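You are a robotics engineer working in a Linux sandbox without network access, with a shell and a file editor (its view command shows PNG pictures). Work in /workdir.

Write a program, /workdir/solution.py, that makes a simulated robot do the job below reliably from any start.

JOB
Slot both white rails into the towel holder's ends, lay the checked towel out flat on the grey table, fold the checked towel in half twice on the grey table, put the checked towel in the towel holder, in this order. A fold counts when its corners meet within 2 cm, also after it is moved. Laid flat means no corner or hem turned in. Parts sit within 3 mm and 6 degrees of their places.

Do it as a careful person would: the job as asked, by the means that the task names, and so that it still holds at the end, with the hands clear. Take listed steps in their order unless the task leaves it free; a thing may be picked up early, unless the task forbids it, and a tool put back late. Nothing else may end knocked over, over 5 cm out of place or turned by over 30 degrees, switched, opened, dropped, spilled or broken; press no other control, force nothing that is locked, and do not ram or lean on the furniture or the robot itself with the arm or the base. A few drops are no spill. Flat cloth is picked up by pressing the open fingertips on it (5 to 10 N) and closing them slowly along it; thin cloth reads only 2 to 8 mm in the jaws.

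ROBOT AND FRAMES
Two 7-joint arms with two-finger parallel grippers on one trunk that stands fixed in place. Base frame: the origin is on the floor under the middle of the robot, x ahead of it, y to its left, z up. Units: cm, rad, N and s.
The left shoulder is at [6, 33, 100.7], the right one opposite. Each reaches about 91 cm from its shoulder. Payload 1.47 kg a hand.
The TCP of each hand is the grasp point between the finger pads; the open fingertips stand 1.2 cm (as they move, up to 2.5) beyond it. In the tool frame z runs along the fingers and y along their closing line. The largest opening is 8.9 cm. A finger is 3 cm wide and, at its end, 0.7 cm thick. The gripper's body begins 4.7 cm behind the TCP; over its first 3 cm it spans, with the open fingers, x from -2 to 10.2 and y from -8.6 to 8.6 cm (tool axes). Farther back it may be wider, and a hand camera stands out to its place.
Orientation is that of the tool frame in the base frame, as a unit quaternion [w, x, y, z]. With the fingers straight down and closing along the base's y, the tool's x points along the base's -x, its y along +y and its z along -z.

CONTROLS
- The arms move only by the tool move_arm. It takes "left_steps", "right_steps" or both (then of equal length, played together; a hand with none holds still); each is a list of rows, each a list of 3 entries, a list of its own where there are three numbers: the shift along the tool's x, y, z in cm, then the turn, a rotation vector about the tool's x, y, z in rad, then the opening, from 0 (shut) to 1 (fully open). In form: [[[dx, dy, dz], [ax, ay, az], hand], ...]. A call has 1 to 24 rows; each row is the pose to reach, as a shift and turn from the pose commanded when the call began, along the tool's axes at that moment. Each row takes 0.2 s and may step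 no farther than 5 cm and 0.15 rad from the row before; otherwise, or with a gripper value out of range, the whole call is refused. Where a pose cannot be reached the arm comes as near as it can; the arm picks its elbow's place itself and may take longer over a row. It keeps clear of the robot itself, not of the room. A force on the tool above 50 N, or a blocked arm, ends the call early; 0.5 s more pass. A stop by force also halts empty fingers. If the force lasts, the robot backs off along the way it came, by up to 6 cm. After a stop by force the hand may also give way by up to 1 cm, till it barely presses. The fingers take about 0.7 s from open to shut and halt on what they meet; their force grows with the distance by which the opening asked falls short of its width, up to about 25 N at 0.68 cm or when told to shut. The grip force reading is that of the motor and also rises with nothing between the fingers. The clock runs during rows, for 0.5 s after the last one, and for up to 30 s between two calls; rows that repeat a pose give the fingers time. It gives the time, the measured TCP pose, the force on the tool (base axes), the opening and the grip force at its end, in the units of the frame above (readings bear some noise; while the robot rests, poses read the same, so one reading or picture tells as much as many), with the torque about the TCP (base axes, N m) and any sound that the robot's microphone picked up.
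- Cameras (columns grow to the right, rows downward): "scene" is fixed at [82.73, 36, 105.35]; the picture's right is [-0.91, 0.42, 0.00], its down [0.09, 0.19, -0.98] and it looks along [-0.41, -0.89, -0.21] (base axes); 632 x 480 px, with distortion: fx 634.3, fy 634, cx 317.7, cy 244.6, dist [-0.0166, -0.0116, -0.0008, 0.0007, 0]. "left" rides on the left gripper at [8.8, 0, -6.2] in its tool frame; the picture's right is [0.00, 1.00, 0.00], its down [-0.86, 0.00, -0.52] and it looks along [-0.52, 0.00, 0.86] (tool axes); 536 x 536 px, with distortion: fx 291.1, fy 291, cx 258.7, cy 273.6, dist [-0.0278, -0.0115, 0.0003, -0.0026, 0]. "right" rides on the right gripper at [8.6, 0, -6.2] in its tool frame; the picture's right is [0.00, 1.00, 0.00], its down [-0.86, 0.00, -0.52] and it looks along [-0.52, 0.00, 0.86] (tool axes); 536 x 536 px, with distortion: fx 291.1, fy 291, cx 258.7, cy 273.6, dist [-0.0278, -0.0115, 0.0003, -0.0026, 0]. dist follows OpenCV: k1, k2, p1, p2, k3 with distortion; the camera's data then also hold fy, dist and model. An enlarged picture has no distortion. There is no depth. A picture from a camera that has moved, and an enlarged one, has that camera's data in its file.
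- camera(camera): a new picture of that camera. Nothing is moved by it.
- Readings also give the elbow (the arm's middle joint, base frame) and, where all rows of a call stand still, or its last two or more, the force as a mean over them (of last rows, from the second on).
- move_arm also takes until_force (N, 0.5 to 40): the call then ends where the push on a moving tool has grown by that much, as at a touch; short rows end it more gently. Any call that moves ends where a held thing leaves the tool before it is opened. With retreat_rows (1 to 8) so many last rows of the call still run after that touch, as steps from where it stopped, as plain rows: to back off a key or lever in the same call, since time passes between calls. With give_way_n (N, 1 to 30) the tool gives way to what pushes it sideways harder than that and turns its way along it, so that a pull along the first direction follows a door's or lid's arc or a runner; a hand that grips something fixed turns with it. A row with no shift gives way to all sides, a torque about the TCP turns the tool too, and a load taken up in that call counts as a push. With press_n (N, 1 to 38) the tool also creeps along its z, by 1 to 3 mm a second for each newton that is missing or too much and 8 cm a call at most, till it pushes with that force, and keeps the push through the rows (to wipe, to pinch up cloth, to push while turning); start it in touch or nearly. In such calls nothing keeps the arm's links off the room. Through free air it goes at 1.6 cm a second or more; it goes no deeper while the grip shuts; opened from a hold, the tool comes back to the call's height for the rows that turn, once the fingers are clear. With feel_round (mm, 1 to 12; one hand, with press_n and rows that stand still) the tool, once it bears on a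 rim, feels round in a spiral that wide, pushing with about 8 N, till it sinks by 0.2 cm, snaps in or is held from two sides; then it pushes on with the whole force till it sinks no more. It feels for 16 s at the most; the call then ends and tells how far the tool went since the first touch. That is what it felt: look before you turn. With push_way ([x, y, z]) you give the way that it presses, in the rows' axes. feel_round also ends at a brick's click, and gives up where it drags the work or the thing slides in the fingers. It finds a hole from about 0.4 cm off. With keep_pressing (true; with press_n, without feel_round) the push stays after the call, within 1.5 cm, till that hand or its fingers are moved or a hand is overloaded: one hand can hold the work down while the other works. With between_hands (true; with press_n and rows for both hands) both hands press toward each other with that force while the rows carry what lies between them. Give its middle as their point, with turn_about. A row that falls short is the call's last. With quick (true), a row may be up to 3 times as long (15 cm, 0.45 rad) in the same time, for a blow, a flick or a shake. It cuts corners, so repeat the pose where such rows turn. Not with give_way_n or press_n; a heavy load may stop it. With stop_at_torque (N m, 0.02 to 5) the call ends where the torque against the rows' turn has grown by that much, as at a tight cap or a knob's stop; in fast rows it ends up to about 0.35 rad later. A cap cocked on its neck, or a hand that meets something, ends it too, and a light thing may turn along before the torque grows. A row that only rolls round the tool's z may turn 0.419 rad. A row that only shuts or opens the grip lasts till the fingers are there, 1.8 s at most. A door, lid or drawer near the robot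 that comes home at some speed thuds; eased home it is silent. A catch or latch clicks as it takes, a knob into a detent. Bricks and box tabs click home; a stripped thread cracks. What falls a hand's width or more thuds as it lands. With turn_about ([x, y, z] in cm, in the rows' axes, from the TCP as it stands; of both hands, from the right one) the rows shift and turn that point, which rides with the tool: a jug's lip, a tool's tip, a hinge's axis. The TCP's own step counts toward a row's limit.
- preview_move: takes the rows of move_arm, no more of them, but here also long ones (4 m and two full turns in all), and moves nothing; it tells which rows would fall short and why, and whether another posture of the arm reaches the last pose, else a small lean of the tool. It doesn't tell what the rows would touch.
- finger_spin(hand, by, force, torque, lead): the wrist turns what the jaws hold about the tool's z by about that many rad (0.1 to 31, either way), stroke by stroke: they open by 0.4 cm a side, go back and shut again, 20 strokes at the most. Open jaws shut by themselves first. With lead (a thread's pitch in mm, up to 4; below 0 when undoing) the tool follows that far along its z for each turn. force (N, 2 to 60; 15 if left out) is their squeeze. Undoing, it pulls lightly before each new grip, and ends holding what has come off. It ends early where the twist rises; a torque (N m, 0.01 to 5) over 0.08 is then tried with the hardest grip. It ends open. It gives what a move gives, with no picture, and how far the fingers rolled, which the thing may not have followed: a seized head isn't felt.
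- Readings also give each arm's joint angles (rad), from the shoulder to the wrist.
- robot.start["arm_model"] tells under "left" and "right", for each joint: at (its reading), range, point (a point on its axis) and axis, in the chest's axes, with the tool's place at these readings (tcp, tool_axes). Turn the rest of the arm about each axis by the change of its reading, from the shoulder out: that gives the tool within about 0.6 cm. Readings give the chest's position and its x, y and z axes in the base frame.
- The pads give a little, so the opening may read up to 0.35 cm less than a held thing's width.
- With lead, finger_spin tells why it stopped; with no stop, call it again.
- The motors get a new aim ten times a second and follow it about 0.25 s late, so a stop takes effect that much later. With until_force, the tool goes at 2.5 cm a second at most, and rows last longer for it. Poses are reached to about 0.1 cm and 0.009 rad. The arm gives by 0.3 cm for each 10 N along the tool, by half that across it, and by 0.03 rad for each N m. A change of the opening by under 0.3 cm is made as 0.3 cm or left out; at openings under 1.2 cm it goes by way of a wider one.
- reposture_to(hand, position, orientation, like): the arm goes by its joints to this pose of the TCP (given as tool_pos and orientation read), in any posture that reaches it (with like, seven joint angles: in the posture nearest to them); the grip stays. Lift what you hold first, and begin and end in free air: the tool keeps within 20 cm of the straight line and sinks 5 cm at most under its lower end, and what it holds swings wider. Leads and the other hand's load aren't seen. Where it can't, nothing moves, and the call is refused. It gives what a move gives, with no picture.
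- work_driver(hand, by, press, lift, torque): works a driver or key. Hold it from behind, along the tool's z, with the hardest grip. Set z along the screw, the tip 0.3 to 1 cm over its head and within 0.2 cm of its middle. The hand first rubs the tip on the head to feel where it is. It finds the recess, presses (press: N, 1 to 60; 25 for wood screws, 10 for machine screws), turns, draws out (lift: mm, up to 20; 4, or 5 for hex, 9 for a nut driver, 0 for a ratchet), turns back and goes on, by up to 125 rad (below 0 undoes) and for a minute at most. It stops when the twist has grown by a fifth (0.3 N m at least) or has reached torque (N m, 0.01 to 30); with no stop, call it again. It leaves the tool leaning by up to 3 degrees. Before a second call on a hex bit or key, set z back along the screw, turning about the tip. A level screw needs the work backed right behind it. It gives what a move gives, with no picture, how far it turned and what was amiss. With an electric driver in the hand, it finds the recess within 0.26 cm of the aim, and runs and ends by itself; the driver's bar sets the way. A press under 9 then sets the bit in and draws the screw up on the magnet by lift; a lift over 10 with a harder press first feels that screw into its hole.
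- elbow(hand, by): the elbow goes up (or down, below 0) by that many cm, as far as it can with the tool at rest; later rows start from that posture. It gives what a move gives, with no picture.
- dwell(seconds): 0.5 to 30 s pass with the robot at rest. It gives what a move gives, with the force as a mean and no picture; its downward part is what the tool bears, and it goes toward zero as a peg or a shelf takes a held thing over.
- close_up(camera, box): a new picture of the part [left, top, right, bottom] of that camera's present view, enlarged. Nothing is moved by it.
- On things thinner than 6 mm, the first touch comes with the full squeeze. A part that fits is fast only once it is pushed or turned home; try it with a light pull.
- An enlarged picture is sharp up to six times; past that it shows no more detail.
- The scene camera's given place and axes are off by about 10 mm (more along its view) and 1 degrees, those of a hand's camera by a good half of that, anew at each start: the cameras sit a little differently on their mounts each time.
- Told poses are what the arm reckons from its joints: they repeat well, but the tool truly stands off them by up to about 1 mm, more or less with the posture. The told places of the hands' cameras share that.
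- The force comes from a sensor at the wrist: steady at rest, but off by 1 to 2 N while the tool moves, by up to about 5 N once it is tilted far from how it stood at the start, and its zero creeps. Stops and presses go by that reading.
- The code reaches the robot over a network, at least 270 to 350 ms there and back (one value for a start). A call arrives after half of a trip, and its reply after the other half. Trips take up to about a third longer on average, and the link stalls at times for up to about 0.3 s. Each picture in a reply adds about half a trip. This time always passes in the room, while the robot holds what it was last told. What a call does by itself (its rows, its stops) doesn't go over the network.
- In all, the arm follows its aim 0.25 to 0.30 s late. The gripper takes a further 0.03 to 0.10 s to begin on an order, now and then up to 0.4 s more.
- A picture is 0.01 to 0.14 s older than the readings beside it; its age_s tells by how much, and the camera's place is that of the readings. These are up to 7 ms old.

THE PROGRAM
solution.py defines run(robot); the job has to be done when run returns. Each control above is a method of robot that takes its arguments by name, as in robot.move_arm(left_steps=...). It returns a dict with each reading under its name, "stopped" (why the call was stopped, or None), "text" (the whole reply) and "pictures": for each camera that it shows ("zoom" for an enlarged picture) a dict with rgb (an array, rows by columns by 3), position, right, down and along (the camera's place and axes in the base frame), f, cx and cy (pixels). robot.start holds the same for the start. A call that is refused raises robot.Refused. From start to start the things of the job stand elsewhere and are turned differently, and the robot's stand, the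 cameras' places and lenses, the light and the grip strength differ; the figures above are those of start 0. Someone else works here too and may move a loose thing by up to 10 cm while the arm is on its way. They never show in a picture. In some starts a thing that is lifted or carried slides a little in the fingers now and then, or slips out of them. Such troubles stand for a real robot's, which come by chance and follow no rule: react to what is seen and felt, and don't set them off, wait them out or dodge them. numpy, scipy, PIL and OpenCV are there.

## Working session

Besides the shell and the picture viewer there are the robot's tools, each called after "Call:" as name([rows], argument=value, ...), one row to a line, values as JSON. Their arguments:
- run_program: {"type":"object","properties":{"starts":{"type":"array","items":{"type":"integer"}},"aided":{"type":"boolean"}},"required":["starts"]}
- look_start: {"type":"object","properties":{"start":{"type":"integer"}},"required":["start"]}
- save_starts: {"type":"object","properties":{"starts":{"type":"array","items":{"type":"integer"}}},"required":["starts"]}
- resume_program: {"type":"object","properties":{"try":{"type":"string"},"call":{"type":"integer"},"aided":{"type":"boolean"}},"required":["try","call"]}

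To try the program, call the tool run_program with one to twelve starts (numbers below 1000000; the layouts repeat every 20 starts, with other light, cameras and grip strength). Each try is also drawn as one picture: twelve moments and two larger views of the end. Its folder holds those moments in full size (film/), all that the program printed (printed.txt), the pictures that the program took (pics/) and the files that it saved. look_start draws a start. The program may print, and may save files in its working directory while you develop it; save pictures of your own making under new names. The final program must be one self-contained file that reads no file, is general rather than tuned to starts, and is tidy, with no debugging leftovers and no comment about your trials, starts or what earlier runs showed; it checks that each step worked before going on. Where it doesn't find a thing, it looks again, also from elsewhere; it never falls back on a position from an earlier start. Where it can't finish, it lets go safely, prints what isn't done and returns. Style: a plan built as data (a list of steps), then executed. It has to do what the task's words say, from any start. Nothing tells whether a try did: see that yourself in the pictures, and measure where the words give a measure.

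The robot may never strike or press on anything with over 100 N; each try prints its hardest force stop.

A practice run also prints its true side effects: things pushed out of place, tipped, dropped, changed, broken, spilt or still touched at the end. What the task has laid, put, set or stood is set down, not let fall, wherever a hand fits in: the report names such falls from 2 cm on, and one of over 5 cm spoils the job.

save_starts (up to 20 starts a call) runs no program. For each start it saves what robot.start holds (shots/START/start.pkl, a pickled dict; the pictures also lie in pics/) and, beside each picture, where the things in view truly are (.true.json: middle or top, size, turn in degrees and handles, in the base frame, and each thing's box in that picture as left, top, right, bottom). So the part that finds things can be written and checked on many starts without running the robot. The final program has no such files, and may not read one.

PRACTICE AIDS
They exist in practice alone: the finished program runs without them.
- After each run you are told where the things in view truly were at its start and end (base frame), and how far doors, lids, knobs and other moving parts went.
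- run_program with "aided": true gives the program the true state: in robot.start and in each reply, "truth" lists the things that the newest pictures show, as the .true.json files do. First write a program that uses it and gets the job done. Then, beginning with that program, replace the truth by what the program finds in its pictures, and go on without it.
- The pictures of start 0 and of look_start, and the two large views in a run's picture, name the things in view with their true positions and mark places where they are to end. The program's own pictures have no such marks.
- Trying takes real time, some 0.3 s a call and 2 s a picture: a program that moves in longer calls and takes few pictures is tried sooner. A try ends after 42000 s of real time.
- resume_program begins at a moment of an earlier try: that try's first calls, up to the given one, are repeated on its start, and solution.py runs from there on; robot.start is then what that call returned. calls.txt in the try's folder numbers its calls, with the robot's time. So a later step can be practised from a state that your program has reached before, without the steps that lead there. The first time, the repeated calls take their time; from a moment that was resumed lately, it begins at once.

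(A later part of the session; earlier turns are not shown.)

```bash
cd /workdir && cat src/00_head* src/10_arms* src/20_view*
```

```text
"""Slot two rails into a towel holder, spread a towel, fold it twice and lay it in the holder.

Lengths are in cm, angles in rad, forces in N; places are in the robot's base frame.
"""
import collections
import contextlib
import itertools
import math
from dataclasses import dataclass, replace
from functools import partial
from typing import Callable

import cv2
import numpy as np
from scipy import ndimage, optimize
from scipy.spatial.transform import Rotation

PI = math.pi
HANDS = ("left", "right")
TABLE_Z = 74.0


class Trouble(Exception):
    """A step did not go as planned."""


class Slipped(Trouble):
    """A hand has lost what it held."""


class Missed(Trouble):
    """The jaws have shut without what they were to take."""


class OutOfReach(Trouble):
    """An arm has stopped short of its pose."""


def unit(v):
    v = np.asarray(v, float)
    return v / np.linalg.norm(v)


def heading(angle):
    return np.array([math.cos(angle), math.sin(angle)])


def angle_of(v):
    return math.atan2(v[1], v[0])


def left_of(v):
    return np.array([-v[1], v[0]])


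def at_height(xy, z):
    xy = np.asarray(xy, float)[..., :2]
    return np.concatenate([xy, np.full(xy.shape[:-1] + (1,), float(z))], axis=-1)


def nearest_turn(angle, near, period=PI):
    """The angle, give or take whole periods, that lies closest to near."""
    return angle + period * round((near - angle) / period)


def rectangle(centre, angle, length, width):
    along = heading(angle)
    signs = np.array([[1, 1], [-1, 1], [-1, -1], [1, -1]]) / 2
    return np.asarray(centre)[:2] + signs[:, :1] * length * along + signs[:, 1:] * width * left_of(along)


# ---------------------------------------------------------------- arms

SHOULDER = {"left": np.array([6.0, 33.0, 100.7]), "right": np.array([6.0, -33.0, 100.7])}
WRIST_BACK, WRIST_ASIDE, WRIST_RANGE = 24.68, 7.6, 63.8
FULL_GAP, FINGER_WIDTH = 8.89, 3.0
ROWS_PER_CALL = 24
ROW_TURN = 0.135


def orientation(yaw, lean=(0.0, 0.0)):
    """Tool axes with the fingers down, turned by yaw and then leant toward the given (x, y).

    At yaw 0 the jaws close along y and the camera is on the robot's side.
    """
    tip = Rotation.from_rotvec([lean[1], -lean[0], 0.0])
    return (tip * Rotation.from_euler("z", yaw)).as_matrix() @ np.diag([-1.0, 1.0, -1.0])


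def outward(hand, pos):
    return unit(np.asarray(pos)[:2] - SHOULDER[hand][:2])


def easy_yaw(hand, pos):
    """The yaw in the middle of the wrist's range."""
    return angle_of(outward(hand, pos)) + PI


def closing_yaw(hand, pos, line):
    """The easier of the two yaws that close the jaws along this line."""
    return nearest_turn(angle_of(line) - PI / 2, easy_yaw(hand, pos))


def stretch(hand, pos, axes):
    """How far the wrist is from the shoulder in this pose."""
    span = np.asarray(pos) - WRIST_BACK * axes[:, 2] - SHOULDER[hand]
    along = span @ axes[:, 2]
    return math.hypot(along, math.sqrt(max(span @ span - along**2, 0.0)) - WRIST_ASIDE)


def lean_to_reach(hand, pos, lean=(0.0, 0.0), way=None, limit=WRIST_RANGE):
    """The given lean, with as little added along way (default: outward) as brings pos into reach."""
    out = outward(hand, pos)
    way = out if way is None else unit(way) * math.copysign(1.0, np.dot(way, out))
    lean = np.asarray(lean, float)
    amounts = np.arange(0.0, 1.8, 0.01)
    spans = []
    for amount in amounts:
        spans.append(stretch(hand, pos, orientation(0.0, lean + amount * way)))
        if spans[-1] <= limit:
            break
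    return lean + amounts[int(np.argmin(spans))] * way


def tip_length(gap):
    """How far the fingertips stand beyond the TCP at this opening."""
    return 2.5 - 0.0155 * gap**2


@dataclass
class Aim:
    """Where a hand is to go. A yaw or gap of None stays as it is."""
    pos: np.ndarray
    yaw: float = None
    gap: float = None
    lean: tuple = (0.0, 0.0)

    @classmethod
    def of(cls, pos, axes):
        fingers = axes[:, 2]
        sideways = np.linalg.norm(fingers[:2])
        lean = fingers[:2] * math.atan2(sideways, -fingers[2]) / max(sideways, 1e-9)
        turn = orientation(0.0, lean).T @ axes
        return cls(pos, -math.atan2(turn[1, 0], turn[0, 0]), None, lean)


def fingertips_at(hand, point, yaw, gap=None, lean=(0.0, 0.0)):
    """The pose that has the fingertips over this point, with their lowest edge at its height.

    Near the table the hand leans for reach across its closing line, so that both fingers stay level.
    """
    pos, length = np.asarray(point, float) + [0, 0, 2.5], tip_length(gap or 0.0)
    low = point[2] < TABLE_Z + 10 and abs(heading(yaw) @ outward(hand, pos)) > 0.5
    for _ in range(3):
        full_lean = lean_to_reach(hand, pos, lean, heading(yaw) if low else None)
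        axes = orientation(yaw, full_lean)
        pos = point - length * axes[:, 2] + [0, 0, FINGER_WIDTH / 2 * abs(axes[2, 0])]
    return Aim(pos, yaw, gap, full_lean)


PARKED = {"left": Aim(np.array([28.0, 38.0, 108.0]), PI, FULL_GAP),
          "right": Aim(np.array([30.0, -55.0, 108.0]), PI, FULL_GAP)}


class Arms:
    """Moves the hands along straight legs and keeps their latest readings."""

    def __init__(self, robot):
        self.robot = robot
        self.readings = dict(robot.start)
        self.gap = {hand: self.width(hand) for hand in HANDS}
        self.holding = set()

    def call(self, control, **arguments):
        try:
            reply = getattr(self.robot, control)(**arguments)
        except self.robot.Refused as refusal:
            raise Trouble(f"{control} was refused: {refusal}") from refusal
        if control != "preview_move":
            self.readings.update(reply)
        return reply

    def pos(self, hand):
        return np.array(self.readings[hand + "_tool_pos"], float)

    def axes(self, hand):
        w, x, y, z = self.readings[hand + "_orientation"]
        return Rotation.from_quat([x, y, z, w]).as_matrix()

    def width(self, hand):
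        return self.readings[hand + "_gripper_width"]

    def force(self, hand):
        return np.array(self.readings[hand + "_wrist_force"], float)

    def here(self, hand):
        """The present pose as an Aim."""
        aim = Aim.of(self.pos(hand), self.axes(hand))
        roll = self.readings[hand + "_joint angles"][6] * (1 if hand == "left" else -1)
        return replace(aim, yaw=nearest_turn(aim.yaw, easy_yaw(hand, aim.pos) + roll, 2 * PI), gap=self.gap[hand])

    def _frames(self, legs, step):
        """Poses, one for each row, that lead through the legs; a leg maps hands to Aims."""
        last = {hand: self.here(hand) for leg in legs for hand in leg}
        frames = []
        for leg in legs:
            goal = dict(last)
            for hand, aim in leg.items():
                pos = np.asarray(aim.pos, float)
                yaw = last[hand].yaw if aim.yaw is None else aim.yaw
                goal[hand] = Aim(pos, nearest_turn(yaw, easy_yaw(hand, pos), 2 * PI),
                                 last[hand].gap if aim.gap is None else aim.gap, lean_to_reach(hand, pos, aim.lean))
            count = max(max(np.linalg.norm(goal[hand].pos - last[hand].pos) / step,
                            math.hypot(goal[hand].yaw - last[hand].yaw,
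                                       np.linalg.norm(goal[hand].lean - last[hand].lean)) / ROW_TURN, 1)
                        for hand in goal)
            while True:
                part = [{hand: self._between(hand, last[hand], goal[hand], share) for hand in goal}
                        for share in np.linspace(0, 1, math.ceil(count) + 1)]
                turns = [Rotation.from_matrix(a[hand][1].T @ b[hand][1]).magnitude()
                         for a, b in zip(part, part[1:]) for hand in goal]
                if max(turns) <= ROW_TURN or count > 150:
                    break
                count *= 1.15
            frames += part[1:]
            last = goal
        return frames

    @staticmethod
    def _between(hand, start, end, share):
        pos = start.pos + share * (end.pos - start.pos)
        lean = lean_to_reach(hand, pos, start.lean + share * (end.lean - start.lean), limit=WRIST_RANGE + 0.7)
        return pos, orientation(start.yaw + share * (end.yaw - start.yaw), lean), end.gap

    def _rows(self, frames):
        rows = {}
        for hand in frames[0]:
            pos, axes = self.pos(hand), self.axes(hand)
            rows[hand + "_steps"] = [
                [(axes.T @ (p - pos)).tolist(), Rotation.from_matrix(axes.T @ r).as_rotvec().tolist(),
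                 float(np.clip(gap / FULL_GAP, 0, 1))] for p, r, gap in (frame[hand] for frame in frames)]
        return rows

    def play(self, frames, **options):
        """Runs the frames. True if they all ran, False if a touch that was asked for ended them."""
        while frames:
            part, frames = frames[:ROWS_PER_CALL], frames[ROWS_PER_CALL:]
            reply = self.call("move_arm", **self._rows(part), **options)
            self.gap.update({hand: frame[2] for hand, frame in part[-1].items()})
            stopped = reply["stopped"]
            if stopped and "left the tool" in stopped:
                if any(f"{hand} hand" in stopped for hand in self.holding):
                    raise Slipped(stopped)
                away = [sum(np.linalg.norm(f[hand][0] - self.pos(hand)) +
                            10 * np.linalg.norm(f[hand][1] - self.axes(hand)) for hand in f) for f in part]
                frames = part[int(np.argmin(away)):] + frames
            elif stopped and "until_force" in options and "limit" not in stopped:
                return False
            elif stopped:
                raise Trouble(stopped)
            elif "out of reach" in reply["text"]:
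                if any(np.linalg.norm(f[0] - self.pos(hand)) > 1.0 for hand, f in part[-1].items()):
                    raise OutOfReach(next(line for line in reply["text"].splitlines() if "out of reach" in line))
        return True

    def go(self, *legs, step=4.5, rest=0, **options):
        """Moves through the legs, at most step a row, then rests for so many rows."""
        frames = self._frames(legs, step)
        return self.play(frames + frames[-1:] * rest, **options)

    def can_go(self, *legs):
        frames = self._frames(legs, 4.5)
        keep = np.unique(np.linspace(0, len(frames) - 1, ROWS_PER_CALL).round().astype(int))
        return "every row is in reach" in self.call("preview_move", **self._rows([frames[i] for i in keep]))

    def shifted(self, hand, shift, gap=None):
        here = self.here(hand)
        return replace(here, pos=here.pos + shift, gap=gap)

    def fingertips(self, hand):
        return self.pos(hand) + tip_length(self.width(hand)) * self.axes(hand)[:, 2]


# ---------------------------------------------------------------- pictures

LENS = np.array([8.6, 0.0, -6.4])
CLEAR_TILT = 0.27
CLEAR_WAY = np.array([-math.sin(CLEAR_TILT), 0.0, math.cos(CLEAR_TILT)])


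def tone(colours):
    red, green, blue = np.moveaxis(np.log(colours + 4.0), -1, 0)
    return np.stack([red - green, green - blue, green], axis=-1)


class View:
    """A picture of a hand camera. mount (a turn and a shift in the camera's axes) corrects its stated place."""

    def __init__(self, picture, mount, hand_open=True):
        self.hand_open = hand_open
        self.rgb = np.asarray(picture["rgb"])
        self.mount = mount
        self.stated_place = np.array(picture["position"], float)
        self.stated_axes = np.array([picture["right"], picture["down"], picture["along"]], float).T
        self.focal = np.array([picture["f"], picture.get("fy", picture["f"])], float)
        self.middle = np.array([picture["cx"], picture["cy"]], float)
        self.dist = np.array(picture.get("dist", np.zeros(5)), float)
        tones = tone(self.rgb[:int(self.middle[1]):4, ::4].astype(np.float32)).reshape(-1, 3)
        pale = tones[(tones[:, 0] < 0.13) & (abs(tones[:, 1] - 0.1) < 0.17) & (tones[:, 2] > 4.4)]
        self.table_tone = np.median(pale if len(pale) else tones, axis=0)

    def pose(self, mount=None):
        mount = self.mount if mount is None else mount
        return (self.stated_place + self.stated_axes @ mount[3:],
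                self.stated_axes @ Rotation.from_rotvec(mount[:3]).as_matrix())

    def project(self, points, mount=None):
        place, axes = self.pose(mount)
        local = (points - place) @ axes
        x, y = np.moveaxis(np.clip(local[..., :2] / np.maximum(local[..., 2:], 1e-3), -1.3, 1.3), -1, 0)
        k1, k2, p1, p2, k3 = self.dist
        r2 = x * x + y * y
        scale = 1 + r2 * (k1 + r2 * (k2 + r2 * k3))
        bent = np.stack([x * scale + 2 * p1 * x * y + p2 * (r2 + 2 * x * x),
                         y * scale + p1 * (r2 + 2 * y * y) + 2 * p2 * x * y], axis=-1)
        return bent * self.focal + self.middle

    def clear(self, pixels):
        """Which pixels lie inside the picture and beside the hand."""
        height, width = self.rgb.shape[:2]
        x, y = np.moveaxis((pixels - self.middle) / self.focal, -1, 0)
        inside = (pixels > 2).all(-1) & (pixels[..., 0] < width - 3) & (pixels[..., 1] < height - 3)
        beside = abs(x) < 0.27 if self.hand_open else (abs(x) < 0.14) | (abs(x) > 0.42)
        return inside & ((y < 0.13) | (beside & (y < 0.62)))

    def colours(self, pixels):
        pixels = pixels.astype(np.float32)
        return cv2.remap(self.rgb.astype(np.float32), pixels[..., 0], pixels[..., 1], cv2.INTER_LINEAR,
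                         borderMode=cv2.BORDER_REPLICATE)

    def tones(self, points):
        """Redness, yellowness and lightness against the table at a grid of points, and which are in view."""
        pixels = self.project(points)
        return tone(self.colours(pixels)) - self.table_tone, self.clear(pixels)


class Eye:
    """The right hand's camera."""

    def __init__(self, arms):
        self.arms = arms
        self.mount = np.zeros(6)

    def snap(self):
        picture = self.arms.call("camera", camera="right")["pictures"]["right"]
        return View(picture, self.mount, self.arms.width("right") > 8)

    @staticmethod
    def aim_at(target, distance, yaw):
        """A pose that has the target amid the clear part of the picture, as steeply as the arm can."""
        for slant in np.arange(0.0, 1.0, 0.05):
            lean = -CLEAR_TILT * heading(yaw) + slant * outward("right", target)
            axes = orientation(yaw, lean)
            pos = np.asarray(target) - axes @ (distance * CLEAR_WAY + LENS)
            if stretch("right", pos, axes) <= WRIST_RANGE:
                break
        return Aim(pos, yaw, FULL_GAP, lean)

    def look(self, target, distance, yaw=PI / 2):
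        """A picture of the target, from as near to the chosen pose as the arm comes."""
        with contextlib.suppress(OutOfReach):
            self.arms.go({"right": self.aim_at(at_height(target, TABLE_Z), distance, yaw)}, rest=1)
        return self.snap()


class Chart:
    """A square grid over the table, for pictures redrawn as if from straight above. Rows run along x."""

    def __init__(self, centre, half, cell):
        self.cell = cell
        self.origin = np.asarray(centre, float)[:2] - half
        self.size = int(2 * half / cell) + 1
        self.points = self.origin + cell * np.moveaxis(np.indices((self.size, self.size)), 0, -1)

    def draw(self, view, z=TABLE_Z):
        return view.tones(at_height(self.points, z))

    def place(self, pixels):
        """Table coordinates of OpenCV points."""
        return self.origin + self.cell * np.asarray(pixels, float)[..., ::-1]

    def pixel(self, points):
        return ((np.asarray(points, float)[..., :2] - self.origin) / self.cell)[..., ::-1]

    def disc(self, radius):
        size = 2 * max(1, round(radius / self.cell)) + 1
        return cv2.getStructuringElement(cv2.MORPH_ELLIPSE, (size, size))

    def tidy(self, mask, close, clean):
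        """The mask with gaps up to one radius closed and specks up to the other removed."""
        mask = cv2.morphologyEx(mask.astype(np.uint8), cv2.MORPH_CLOSE, self.disc(close))
        return cv2.morphologyEx(mask, cv2.MORPH_OPEN, self.disc(clean)) > 0

    def grown(self, mask, radius):
        return cv2.dilate(mask.astype(np.uint8), self.disc(radius)) > 0

    def patches(self, mask, least_area):
        """The connected parts of a mask, largest first."""
        labels, count = ndimage.label(mask)
        areas = np.bincount(labels.ravel(), minlength=count + 1)[1:] * self.cell**2
        return [labels == k + 1 for k in np.argsort(-areas) if areas[k] >= least_area]

    def box_round(self, mask):
        """Centre, direction of the long side, length and width of the least rectangle round a mask."""
        corners = cv2.boxPoints(cv2.minAreaRect(self.points[mask].astype(np.float32))).astype(float)
        short, long = sorted([corners[1] - corners[0], corners[2] - corners[1]], key=np.linalg.norm)
        return corners.mean(0), angle_of(long), np.linalg.norm(long), np.linalg.norm(short)

    def fill(self, polygon):
        mask = np.zeros((self.size, self.size), np.uint8)
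        cv2.fillPoly(mask, [np.int32(np.round(self.pixel(polygon) * 16))], 1, shift=4)
        return mask > 0
```

```bash
cd /workdir && cat src/50_cloth* 
```

```text
# ---------------------------------------------------------------- seeing the towel and the free table

TOWEL_LENGTH, TOWEL_WIDTH = 46.5, 33.2
CLOTH_Z = TABLE_Z + 0.2
OUTLINE_STEP = 0.15
TRUE_CORNER = 1.5


def is_yellow(tones):
    return (tones[..., 1] > 0.38) & (tones[..., 1] > 1.9 * tones[..., 0])


def fit_line(points):
    """A point on the line through the points, its direction from the first to the last, and their scatter."""
    middle = points.mean(0)
    _, spread, ways = np.linalg.svd(points - middle, full_matrices=False)
    return middle, ways[0] * math.copysign(1.0, ways[0] @ (points[-1] - points[0])), spread[1] / math.sqrt(len(points))


def crossing(one, other):
    """Where two lines, each a point and a direction, meet."""
    return one[0] + one[1] * ((other[0] - one[0]) @ left_of(other[1])) / (one[1] @ left_of(other[1]) + 1e-9)


@dataclass
class Corner:
    """A pointed place of the towel's outline; its edges lead anticlockwise and clockwise from the tip.

    The lower the flaw, the more it looks like a true corner that lies flat.
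    """
    tip: np.ndarray
    edges: np.ndarray
    flaw: float

    @property
    def inward(self):
        return unit(self.edges.sum(0))


class Cloth:
    """The towel as one picture shows it, taken to lie at height z."""

    def __init__(self, view, near, z=CLOTH_Z):
        self.chart = chart = Chart(near, 42, 0.14)
        self.tones, seen = chart.draw(view, z)
        self.yellow = is_yellow(self.tones) & seen
        warmth = ndimage.gaussian_filter(self.tones[..., 0] + self.tones[..., 1], 0.7)
        striped = (warmth > 0.13) & (self.tones[..., 0] < 0.18) & chart.grown(self.yellow, 1.2) & seen
        mask = (striped | self.yellow) & (warmth > cv2.dilate(warmth, chart.disc(0.3)) / 2)
        patches = chart.patches(chart.tidy(mask, 0.55, 0.15), 25)
        if not patches:
            raise Trouble("the towel is not in sight")
        self.mask = ndimage.binary_fill_holes(patches[0])
        self.area = self.mask.sum() * chart.cell**2
        self.centre = chart.points[self.mask].mean(0)
        self.unseen = chart.grown(~seen, 0.8)
        self.whole = not (self.mask & self.unseen).any()
        self.outline = self._trace()

    def _trace(self):
        """Evenly spaced points round the towel, anticlockwise."""
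        contour = max(cv2.findContours(self.mask.astype(np.uint8), cv2.RETR_EXTERNAL, cv2.CHAIN_APPROX_NONE)[0], key=len)
        points = ndimage.gaussian_filter1d(self.chart.place(contour[:, 0]), 1.2, axis=0, mode="wrap")
        if cv2.contourArea(points.astype(np.float32), oriented=True) < 0:
            points = points[::-1]
        run = np.concatenate([[0], np.cumsum(np.linalg.norm(np.diff(points, axis=0), axis=1))])
        return np.stack([np.interp(np.arange(0, run[-1], OUTLINE_STEP), run, column) for column in points.T], axis=1)

    def at(self, layer, points):
        column, row = np.moveaxis(np.clip(self.chart.pixel(points).round().astype(int), 0, self.chart.size - 1), -1, 0)
        return layer[row, column]

    def corners(self):
        """The pointed places of the outline, the most corner-like first."""
        span = round(2.5 / OUTLINE_STEP)
        before, after = self.outline - np.roll(self.outline, span, 0), np.roll(self.outline, -span, 0) - self.outline
        turns = np.arctan2(before[:, 0] * after[:, 1] - before[:, 1] * after[:, 0], (before * after).sum(1))
        peaks = np.flatnonzero((turns > 0.7) & (turns == ndimage.maximum_filter1d(turns, 2 * span, mode="wrap")))
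        return sorted((self._corner(k) for k in peaks if not self.at(self.unseen, self.outline[k])),
                      key=lambda corner: corner.flaw)

    def _corner(self, index):
        """A true corner is square and sharp, and holds one plain, evenly lit check with a stripe on each side."""
        steps = np.arange(round(0.7 / OUTLINE_STEP), round(5.5 / OUTLINE_STEP))
        lines = [fit_line(self.outline.take(index + side * steps, axis=0, mode="wrap")) for side in (1, -1)]
        edges, tip = np.array([line[1] for line in lines]), self.outline[index]
        bluntness = np.linalg.norm(crossing(*lines) - tip)
        if bluntness < 1.2:
            tip = crossing(*lines)
        grid = tip + np.moveaxis(np.meshgrid(*[np.arange(1.2, 6.7, 0.2)] * 2, indexing="ij"), 0, -1) @ edges
        yellow, light = self.at(self.yellow, grid), self.at(self.tones[..., 2], grid)
        flaws = [abs(edges[0] @ edges[1]) / 0.4, max(line[2] for line in lines) / 0.3, bluntness / 1.5,
                 (1 - yellow[:12, :12].mean()) / 0.2, light[:12, :12].std() / 0.15,
                 yellow[12:, :12].mean(1).min(), yellow[:12, 12:].mean(0).min()]
        return Corner(tip, edges, float(np.linalg.norm(flaws)))

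    def tip_toward(self, way):
        """The end of the towel that reaches farthest this way, as a corner."""
        tip = self.outline[np.argmax(self.outline @ way)]
        for corner in self.corners():
            if corner.flaw < TRUE_CORNER and np.linalg.norm(corner.tip - tip) < 2:
                return corner
        around = self.chart.points[self.mask]
        inward = angle_of(around[np.linalg.norm(around - tip, axis=1) < 6].mean(0) - tip)
        return Corner(tip, np.array([heading(inward - PI / 4), heading(inward + PI / 4)]), 2.0)

    def onto_stripe(self, point, way):
        """The point, moved sideways onto the middle of the stripe that runs this way close by it."""
        asides = np.arange(-1.6, 1.61, 0.1)
        grid = point + np.arange(0.0, 3.5, 0.2)[:, None, None] * way + asides[:, None] * left_of(way)
        yellowness = np.median(self.at(self.tones[..., 1], grid), axis=0)
        paleness = np.maximum((yellowness.min() + np.percentile(yellowness, 75)) / 2 - yellowness, 0)
        if paleness.max() < 0.08:
            return point
        return point + np.average(asides, weights=paleness) * left_of(way)

    def quadrangle(self):
        """The corners of the four-sided figure that fits the outline, anticlockwise from the start of a long side.

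        Also gives how far the outline strays from that figure.
        """
        corners = rectangle(*self.chart.box_round(self.mask))
        for _ in range(3):
            lines = []
            for start, end in zip(corners, np.roll(corners, -1, 0)):
                along = (self.outline - start) @ unit(end - start)
                aside = abs((self.outline - start) @ left_of(unit(end - start)))
                near = (along > 1.5) & (along < np.linalg.norm(end - start) - 1.5) & (aside < 4)
                if near.sum() < 10:
                    return corners, math.inf
                lines.append(fit_line(self.outline[near]))
            corners = np.array([crossing(lines[k - 1], lines[k]) for k in range(4)])
        border = np.concatenate([np.linspace(start, end, 40) for start, end in zip(corners, np.roll(corners, -1, 0))])
        gaps = np.linalg.norm(border[:, None] - self.outline, axis=2)
        return corners, max(gaps.min(1).max(), gaps.min(0).max() - 0.3)


@dataclass
class Spot:
    """A place on the table with a direction that counts as ahead."""
    centre: np.ndarray
    angle: float

    def at(self, ahead, left=0.0):
        return self.centre + ahead * heading(self.angle) + left * left_of(heading(self.angle))

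    def moved(self, ahead, left=0.0):
        return Spot(self.at(ahead, left), self.angle)

    def locate(self, point):
        """How far ahead and to the left a point lies."""
        offset = np.asarray(point)[:2] - self.centre
        return offset @ heading(self.angle), offset @ left_of(heading(self.angle))

    def border(self, behind, ahead, right, left):
        corners = [self.at(-behind, -right), self.at(ahead, -right), self.at(ahead, left), self.at(-behind, left)]
        return np.concatenate([np.linspace(corners[k - 1], corners[k], 24) for k in range(4)])


class Table:
    """Where the table top is free, as far as it has been seen."""

    def __init__(self, views, near, holder):
        self.chart = chart = Chart(near, 52, 0.5)
        seen_at_all, taken = np.zeros((2, chart.size, chart.size), bool)
        edges = []
        for view in views:
            tones, seen = chart.draw(view)
            towel = chart.grown(chart.tidy(is_yellow(tones) & seen, 1.0, 0.5), 2.0)
            taken |= seen & ~towel & (np.linalg.norm(tones[..., :2], axis=-1) > 0.17)
            seen_at_all |= seen
            edges += self._edges(tones, seen & ~towel, near)
        if not edges:
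            raise Trouble("the table's edge is not in sight")
        self.edge = max(edges)
        taken = chart.tidy(taken, 1.0, 1.0) | ~seen_at_all
        box = chart.fill(rectangle(holder.centre, holder.angle, *HOLDER_SIZE[:2]))
        brink = chart.points[..., 0] < self.edge
        self._to_anything = self._distances(taken | box | brink)
        self._to_tall = self._distances(taken & seen_at_all & ~chart.grown(box, 6) & ~chart.grown(brink, 2))

    def _edges(self, tones, seen, near):
        """The x of every long, sharp step between the robot and the given place; the last is the table's edge."""
        steps = np.linalg.norm(tones[3:] - tones[:-3], axis=-1)
        steps = ndimage.maximum_filter1d(steps, 3, axis=0)
        usable = seen[3:] & seen[:-3] & (abs(self.chart.points[3:, :, 1] - near[1]) < 22)
        return [x for x, row, use in zip(self.chart.points[:, 0, 0], steps, usable)
                if x < near[0] - 10 and use.sum() > 50 and np.percentile(row[use], 35) > 0.12]

    def _distances(self, taken):
        return self.chart.cell * (ndimage.distance_transform_edt(~taken) - ndimage.distance_transform_edt(taken))

    def room(self, points, for_hand=False):
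        """How far the points are from anything on the table and from its edge, or from what a low hand would strike."""
        column, row = np.moveaxis(np.clip(self.chart.pixel(points).round().astype(int), 0, self.chart.size - 1), -1, 0)
        return (self._to_tall if for_hand else self._to_anything)[row, column]

    def find_spot(self, angles, cloth_reach, hand_reach, grips):
        """The roomiest place within easy reach for a piece of work.

        Each reach tells how far the cloth or a low hand extends behind, ahead, to the right and to the left of
        the spot; grips are the points, ahead and to the left, that the left and the right hand must come to.
        """
        centres, best = self.chart.points[::2, ::2].reshape(-1, 1, 2), (math.inf, None)
        centres = centres[self.room(centres[:, 0]) > 8]
        for angle in angles:
            spot = Spot(np.zeros(2), angle)
            cloth_room = self.room(centres + spot.border(*cloth_reach)).min(1)
            hand_room = self.room(centres + spot.border(*hand_reach), for_hand=True).min(1)
            cost = np.maximum(7 - cloth_room, 0)**2 + 2 * np.maximum(3 - hand_room, 0)**2
            cost += 25 * (angle - np.median(angles))**2
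            for hand, grip in zip(HANDS, grips):
                span = np.linalg.norm(centres[:, 0] + spot.at(*grip) - SHOULDER[hand][:2], axis=1)
                cost += np.maximum(span - 62, 0)**2 / 30 + np.maximum(50 - span, 0)**2 / 30
            if cost.min() < best[0]:
                best = cost.min(), Spot(centres[cost.argmin(), 0], angle), cloth_room[cost.argmin()], hand_room[cost.argmin()]
        log("spot", best[1].centre, math.degrees(best[1].angle), float(best[2]), float(best[3]))
        return best[1]
```

```bash
cd /workdir && cat src/60_towel*
```

```text
# ---------------------------------------------------------------- spreading the towel

SIDE = {"left": 1, "right": -1}
PRESS = 7.0
CORNER_GAP = 4.2
HOVER_Z = TABLE_Z + 9
CORNER_DROP = 53.0
HANG_Z = TABLE_Z + 50
HEM_INSET, SIDE_INSET = 1.4, 3.0
CLOSEST_LOW, CLOSEST_HIGH = 22.0, 13.0


class TowelHands:
    """The ways in which the hands take cloth up and let it go."""

    def __init__(self, arms):
        self.arms = arms

    @staticmethod
    def pair(spot, half, z, turn, gap=0.0, lean=0.0):
        """Both hands side by side across a spot, their fingertips at height z and leant so far ahead."""
        return {hand: fingertips_at(hand, at_height(spot.at(0, SIDE[hand] * half), z), spot.angle + turn, gap,
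                                    lean * heading(spot.angle)) for hand in HANDS}

    def work_jaws(self, gaps, shifts, **options):
        """Takes the jaws through these openings; each hand's shift is shared out over the way from open to shut."""
        start = {hand: (self.arms.pos(hand), self.arms.axes(hand)) for hand in shifts}
        self.arms.play([{hand: (pos + at_height(shifts[hand], 0) * (gap - gaps[0]) / (gaps[-1] - gaps[0]), axes, gap)
                         for hand, (pos, axes) in start.items()} for gap in gaps], **options)

    def touch(self, places, gap, **descent):
        """Sets the open fingertips on the cloth. places maps hands to a point and a yaw."""
        def over(z):
            return {hand: fingertips_at(hand, at_height(point, z), yaw, gap) for hand, (point, yaw) in places.items()}

        self.arms.go(over(HOVER_Z), rest=1)
        self.arms.go(over(TABLE_Z + 0.4), step=1.2, **descent)

    def gather(self, hands, gap, shifts=None):
        """Presses the fingertips down and closes them along the cloth."""
        arms = self.arms
        self.work_jaws([gap, *np.linspace(gap, 1.4, 6), 0.0], shifts or dict.fromkeys(hands, (0, 0)), press_n=PRESS)
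        log("pinch", [(hand, arms.fingertips(hand), arms.width(hand), arms.force(hand)[2], arms.here(hand).lean) for hand in hands])
        if min(arms.width(hand) for hand in hands) < 0.17:
            self.release(hands, gap, shifts and {hand: -shift for hand, shift in shifts.items()})
            raise Missed("a pinch caught too little cloth")
        arms.holding |= set(hands)

    def pinch(self, places, gap, shifts=None, **descent):
        self.touch(places, gap, **descent)
        self.gather(list(places), gap, shifts)

    def move(self, *legs, **options):
        """Moves with cloth in the jaws, and makes sure that it is still there."""
        whole_way = self.arms.go(*legs, **options)
        log("  moved", self.arms.readings["t"], [(hand, self.arms.fingertips(hand), self.arms.width(hand)) for hand in sorted(self.arms.holding)])
        if any(self.arms.width(hand) < 0.07 for hand in self.arms.holding):
            raise Slipped("the towel has left the jaws")
        return whole_way

    def release(self, hands, gap=CORNER_GAP, shifts=None, **options):
        self.arms.holding -= set(hands)
        self.work_jaws([0.0, *np.linspace(1.5, gap, 4), gap], shifts or dict.fromkeys(hands, (0, 0)), **options)
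        self.raise_hands(hands)

    def raise_hands(self, hands, z=HOVER_Z + 6):
        arms = self.arms
        arms.go({hand: arms.shifted(hand, np.array([0, 0, max(0.0, z - arms.fingertips(hand)[2])])) for hand in hands})

    def span(self):
        return np.linalg.norm(self.arms.fingertips("left") - self.arms.fingertips("right"))

    def tauten(self, spot, z, widest):
        """Draws the hands apart till the cloth between them pulls; gives half of a span that is just short of that."""
        self.move(self.pair(spot, widest, z, PI), step=0.5, until_force=4)
        log("taut", self.span(), self.arms.force("left"), self.arms.force("right"))
        return self.span() / 2 - 0.5

    def shake(self, way):
        """Shakes the hanging towel this way and back, so that corners caught in its folds fall out."""
        start = {hand: (self.arms.pos(hand), self.arms.axes(hand)) for hand in self.arms.holding}
        truth('scene')
        self.arms.play([{hand: (pos + at_height(swing * way, 0), axes, 0.0) for hand, (pos, axes) in start.items()}
                        for swing in (10, 0) * 4 + (0,) * 6], quick=True)
        truth('scene')


class Spreader(TowelHands):
    """Finds the towel, opens it out and lays it flat."""

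    def __init__(self, arms, eye):
        super().__init__(arms)
        self.eye = eye
        self.holder = self.table = self.lane = self.where = self.trail = self.tail = self.cloth = None
        self.strung_out = False

    def survey(self, holder):
        """Finds the towel and the free part of the table, and chooses the lane in which it is to lie."""
        middle = np.array([52.0, holder.centre[1] + 40])
        views = [self.eye.look(middle + [0, aside], 55) for aside in (-10, 14)]
        self.holder, self.table = holder, Table(views, middle, holder)
        self.lane = self.table.find_spot(np.radians(np.arange(-24, 25, 4)), (24, 24, 17, 17), (9, 33, 21, 21),
                                         ((22, 12), (22, -12)))
        self.where = self.lane.centre

    def observe(self, distance=46, z=CLOTH_Z):
        """The whole towel as seen from above; it is looked for all round where it was last."""
        self.arms.go({"left": PARKED["left"]})
        others = [self.lane.centre, self.holder.centre[:2], self.lane.at(-10, 25), self.lane.at(20), self.lane.at(-20)]
        for _ in range(8):
            try:
                view = self.eye.look(self.where, distance)
                cloth = Cloth(view, self.where, z)
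                dump("cloth", (view, self.where))
            except Trouble:
                if not others:
                    raise
                self.where, distance = others.pop(0), 55
                continue
            self.where = cloth.centre
            if cloth.whole:
                self.cloth = cloth
                log("cloth", cloth.centre, cloth.area, [round(c.flaw, 1) for c in cloth.corners()[:4]])
                return cloth
            distance = min(distance + 5, 58)
        raise Trouble("the towel could not be brought into view")

    def glance(self, point):
        """The towel near a point, seen from the right while the left hand holds it."""
        self.arms.go({"right": fingertips_at("right", at_height(point + [0, -2], TABLE_Z + 22), PI / 2, FULL_GAP)}, rest=1)
        view = self.eye.snap()
        dump("cloth", (view, point))
        return Cloth(view, point)

    def corner_grips(self, hand, corner, depth):
        """The ways to pinch a corner, each a cost, a point and a yaw. The jaws close along an edge, as the weave runs."""
        for (along, across), half_turns in itertools.product((corner.edges, corner.edges[::-1]), (0, 1)):
            point = corner.tip + depth * (SIDE_INSET * along + HEM_INSET * across)
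            yaw = nearest_turn(angle_of(along) - PI / 2 + half_turns * PI, easy_yaw(hand, point), 2 * PI)
            aim = fingertips_at(hand, at_height(point, TABLE_Z), yaw, CORNER_GAP)
            tight = 1 - self.table.room(Spot(point, yaw).border(10.5, 4, 7.5, 7.5), for_hand=True).min()
            far = stretch(hand, aim.pos, orientation(yaw, aim.lean)) - WRIST_RANGE
            yield (0.15 * (yaw - easy_yaw(hand, point))**2 + 1.5 * np.linalg.norm(aim.lean)**2 + max(tight, 0) +
                   max(far, 0) + max(2 - self.table.room(point), 0)), point, yaw

    def pinch_corner(self, hand, corners, look_again):
        """Pinches the handiest of the corners; after a miss it looks again and reaches deeper."""
        for depth in (1.1, 1.4, 1.7):
            _, point, yaw = min(((2 * corner.flaw + cost, point, yaw) for corner in corners or look_again()
                                 for cost, point, yaw in self.corner_grips(hand, corner, depth)), key=lambda way: way[0])
            with contextlib.suppress(Missed):
                return self.pinch({hand: (point, yaw)}, CORNER_GAP)
            corners = None
        raise Trouble("the towel's corner cannot be pinched")

    def tips(self, hand, point, z):
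        return {hand: fingertips_at(hand, at_height(point, z), self.lane.angle + PI, 0.0)}

    def nearest(self, ahead, half, least):
        """The place along the lane, no nearer than ahead, that keeps both hands so far from their shoulders."""
        while any(np.linalg.norm(self.lane.at(ahead, SIDE[hand] * half) - SHOULDER[hand][:2]) < least for hand in HANDS):
            ahead += 1
        return ahead

    def fetch(self, cloth):
        """Brings a towel that has fallen in or by the holder back to the lane."""
        arms = self.arms
        points, depth = cloth.chart.points[cloth.mask], ndimage.distance_transform_edt(cloth.mask)[cloth.mask]
        to_rim = abs((abs(self.holder.to_local(at_height(points, TABLE_Z))[:, :2]) - HOLDER_SIZE[:2] / 2).max(1))
        point = points[np.argmax(np.minimum(depth * cloth.chart.cell, 4) + np.minimum(to_rim, 8))]
        self.pinch({"right": (point, closing_yaw("right", point, heading(self.holder.angle)))}, 6.0, until_force=5)
        self.move({"right": arms.shifted("right", np.array([0, 0, 45]))}, self.tips("right", self.lane.at(12, -5), TABLE_Z + 45), step=3)
        self.put_down()

    def heap_corners(self):
        """The corners of the towel as it lies. If it has been strung out, the end that hung lowest is a true one."""
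        cloth = self.observe()
        if (abs(self.holder.to_local(at_height(cloth.centre, TABLE_Z))[:2]) < HOLDER_SIZE[:2] / 2 + 6).all():
            self.fetch(cloth)
            cloth = self.observe()
        self.arms.go({"right": PARKED["right"]})
        tail = [cloth.tip_toward(-heading(self.lane.angle))]
        return tail if self.strung_out else cloth.corners() or tail

    def find_tail(self):
        self.tail = self.glance(self.trail.at(-29)).tip_toward(-heading(self.trail.angle))
        log("tail", self.tail.tip, self.tail.flaw, np.linalg.norm(self.tail.tip - self.trail.centre))
        truth()
        return [self.tail]

    def hang_by_corner(self):
        """Hangs the towel from a corner, and lowers it so that the opposite corner brushes along the table."""
        self.pinch_corner("left", None, self.heap_corners)
        self.strung_out = False
        self.trail = line = Spot(self.lane.at(-9, -3), self.lane.angle + 1.1).moved(26)
        self.move({"left": self.arms.shifted("left", np.array([0, 0, 12]))},
                  self.tips("left", line.at(-39), TABLE_Z + CORNER_DROP + 3), step=3, rest=1)
        self.shake(-outward("left", line.at(-39)))
        self.move(self.tips("left", line.at(-37), TABLE_Z + CORNER_DROP), self.tips("left", line.at(-22), TABLE_Z + CORNER_DROP - 6),
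                  self.tips("left", line.centre, TABLE_Z + 28), step=2.5)
        if np.linalg.norm(self.find_tail()[0].tip - line.centre) < 21:
            raise Trouble("the towel does not hang to its full length")

    def stretch_diagonal(self):
        """Takes the opposite corner too, and stretches the towel so that the other two corners hang apart."""
        spot = self.lane.moved(self.nearest(-21, 11, CLOSEST_LOW) + 15)
        self.pinch_corner("right", [self.tail], self.find_tail)
        self.move({"right": self.arms.shifted("right", np.array([0, 0, 8]))}, self.pair(spot, 18, TABLE_Z + 32, PI), step=3)
        half = self.tauten(spot, TABLE_Z + 32, 26)
        self.move(self.pair(spot.moved(9), half, TABLE_Z + 30, PI), step=2, rest=3)
        self.move(self.pair(spot.moved(7), half, TABLE_Z + 27, PI), self.pair(spot.moved(-3), half, TABLE_Z + 22, PI),
                  self.pair(spot.moved(-14), half, TABLE_Z + 11, PI), step=2.5)
        self.move(self.tips("right", spot.at(-15, -11), TABLE_Z + 2), step=2.5)
        self.release(["right"])
        self.where = spot.at(3, half - 16)

    def next_corners(self):
        cloth = self.glance(self.where)
        corners = [corner for corner in cloth.corners() if np.linalg.norm(corner.tip - self.where) < 10]
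        truth()
        log("next corner", [(c.tip, c.flaw) for c in cloth.corners()[:3]], self.where)
        if not corners:
            raise Trouble("no corner lies beside the held one")
        return corners

    def lay_roughly(self):
        """Takes the corner next to the left hand's, and lays the towel down so that its other end lies open."""
        self.pinch_corner("right", None, self.next_corners)
        self.move({"right": self.arms.shifted("right", np.array([0, 0, 10]))}, self.pair(self.lane.moved(-5), 10.5, TABLE_Z + 22, PI), step=3)
        self.lay_back(self.hang_by_hem(10.5))

    def hang_by_hem(self, half):
        """Lifts the towel clear by both hands, stretches it and shakes it out; gives half the hands' span."""
        spot = self.lane.moved(-8)
        self.move(self.pair(spot, half, HANG_Z, PI), step=3)
        half = self.tauten(spot, HANG_Z, 14.5)
        self.move(self.pair(spot, half, HANG_Z, PI))
        self.shake(-heading(spot.angle))
        return half

    def lay_back(self, half):
        """Lays the hanging towel down toward the robot; what does not fit in the lane piles up at its near end."""
        lane = self.lane
        start = max(ahead for ahead in range(-20, 27) if all(
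            np.linalg.norm(lane.at(ahead, SIDE[hand] * half) - SHOULDER[hand][:2]) < 78 for hand in HANDS))
        run = min(start - 21 - self.nearest(-26, half, CLOSEST_LOW), 36.5)
        path = [(start - 1, 46.5), (start - 15, 38.5), (start - 15 - run, 38.5 - run), (start - 15 - run + min(36.5 - run, 6), 2)]
        self.move(self.pair(lane.moved(start), half, HANG_Z, PI), step=2.5, rest=3)
        truth('scene')
        self.move(*[self.pair(lane.moved(ahead), half, TABLE_Z + height, PI) for ahead, height in path], step=2.5)
        self.release(HANDS)
        self.where = lane.at(start - 12 - run / 2)

    def lay_away(self, half):
        """Lays the hanging towel down away from the robot, in the direction in which the held hem points."""
        start = self.nearest(-32, half, CLOSEST_HIGH)
        end = max(start + 51, 22)

        def along(*path):
            return [self.pair(self.lane.moved(ahead), half, TABLE_Z + height, PI) for ahead, height in path]

        self.move(*along((start, HANG_Z - TABLE_Z)), step=2, rest=3)
        truth('scene')
        self.move(*along((start + 2, 46.5), (start + 12, 41), (end - 4, 2.5)), step=2.5)
        self.move(*along((end, 0.6)), step=1.2)
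        self.release(HANDS, shifts={hand: SIDE[hand] * CORNER_GAP / 2 * left_of(heading(self.lane.angle)) for hand in HANDS})
        self.where = self.lane.at(end - 22)

    def relay(self, cloth):
        """Lifts the towel by its far end. If that is an open hem it is laid out; else it is turned end for end."""
        corners = {hand: cloth.tip_toward(heading(self.lane.angle + SIDE[hand] * PI / 4)) for hand in HANDS}
        across = corners["left"].tip - corners["right"].tip
        spot = Spot((corners["left"].tip + corners["right"].tip) / 2, angle_of(across) - PI / 2)
        if np.linalg.norm(across) < 25 or math.cos(spot.angle - self.lane.angle) < 0.8:
            raise Trouble("the towel's far end does not lie open")
        edges = {hand: corners[hand].edges[::-SIDE[hand]] for hand in HANDS}
        is_hem = np.linalg.norm(across) < TOWEL_WIDTH + 1.5 and all(
            corners[hand].flaw < TRUE_CORNER and abs(edges[hand][0] @ unit(across)) > 0.85 for hand in HANDS)
        log("far end", is_hem, np.linalg.norm(across), [(c.tip, c.flaw) for c in corners.values()])
        places, shifts = {}, {}
        for hand in HANDS:
            hem, side = edges[hand] if is_hem else (-SIDE[hand] * unit(across), -heading(spot.angle))
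            point = corners[hand].tip + (SIDE_INSET * hem + HEM_INSET * side if is_hem else 4 * corners[hand].inward)
            places[hand], shifts[hand] = (point, angle_of(hem) - SIDE[hand] * PI / 2), is_hem * CORNER_GAP / 2 * hem
        self.arms.go(self.pair(spot, np.linalg.norm(across) / 2, HOVER_Z + 12, PI, CORNER_GAP))
        self.pinch(places, CORNER_GAP, shifts=shifts)
        half = min(self.span() / 2, 11)
        self.move(self.pair(spot.moved(-5), half, TABLE_Z + 12, PI), step=3)
        (self.lay_away if is_hem else self.lay_back)(self.hang_by_hem(half))

    def is_flat(self, cloth):
        corners, stray = cloth.quadrangle()
        sides = np.linalg.norm(corners - np.roll(corners, -1, 0), axis=1)
        log("flat?", sides, stray, cloth.area / (TOWEL_LENGTH * TOWEL_WIDTH), corners.ravel())
        return stray < 1.1 and (abs(sides - [TOWEL_LENGTH, TOWEL_WIDTH] * 2) < [1.3, 2.2] * 2).all()

    def lay_flat(self):
        """Lays the towel down again and again, till it is seen to be flat."""
        for _ in range(6):
            cloth = self.observe()
            truth()
            if self.is_flat(cloth):
                return
            with contextlib.suppress(Missed):
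                self.relay(cloth)
        raise Trouble("the towel does not come to lie flat")

    def put_down(self):
        """Frees the hands. If one still holds the towel, it strings it out along the lane, away from the robot."""
        arms = self.arms
        keepers = [hand for hand in HANDS if hand in arms.holding and arms.width(hand) > 0.07][:1]
        arms.holding = set(keepers)
        others = [hand for hand in HANDS if hand not in keepers]
        self.release(others)
        arms.go({hand: PARKED[hand] for hand in others})
        self.where = self.lane.centre
        start = self.nearest(-27, 0, CLOSEST_LOW)
        for hand in keepers:
            reach = max(ahead for ahead in range(-20, 21) if np.linalg.norm(self.lane.at(ahead) - SHOULDER[hand][:2]) < 82)
            with contextlib.suppress(Slipped):
                self.move(self.tips(hand, self.lane.at(start), TABLE_Z + CORNER_DROP + 3), step=3, rest=3)
                self.move(self.tips(hand, self.lane.at(start + 10), TABLE_Z + 46), self.tips(hand, self.lane.at(reach), TABLE_Z + 2.5), step=2.5)
                self.strung_out = True
            self.release([hand])
```

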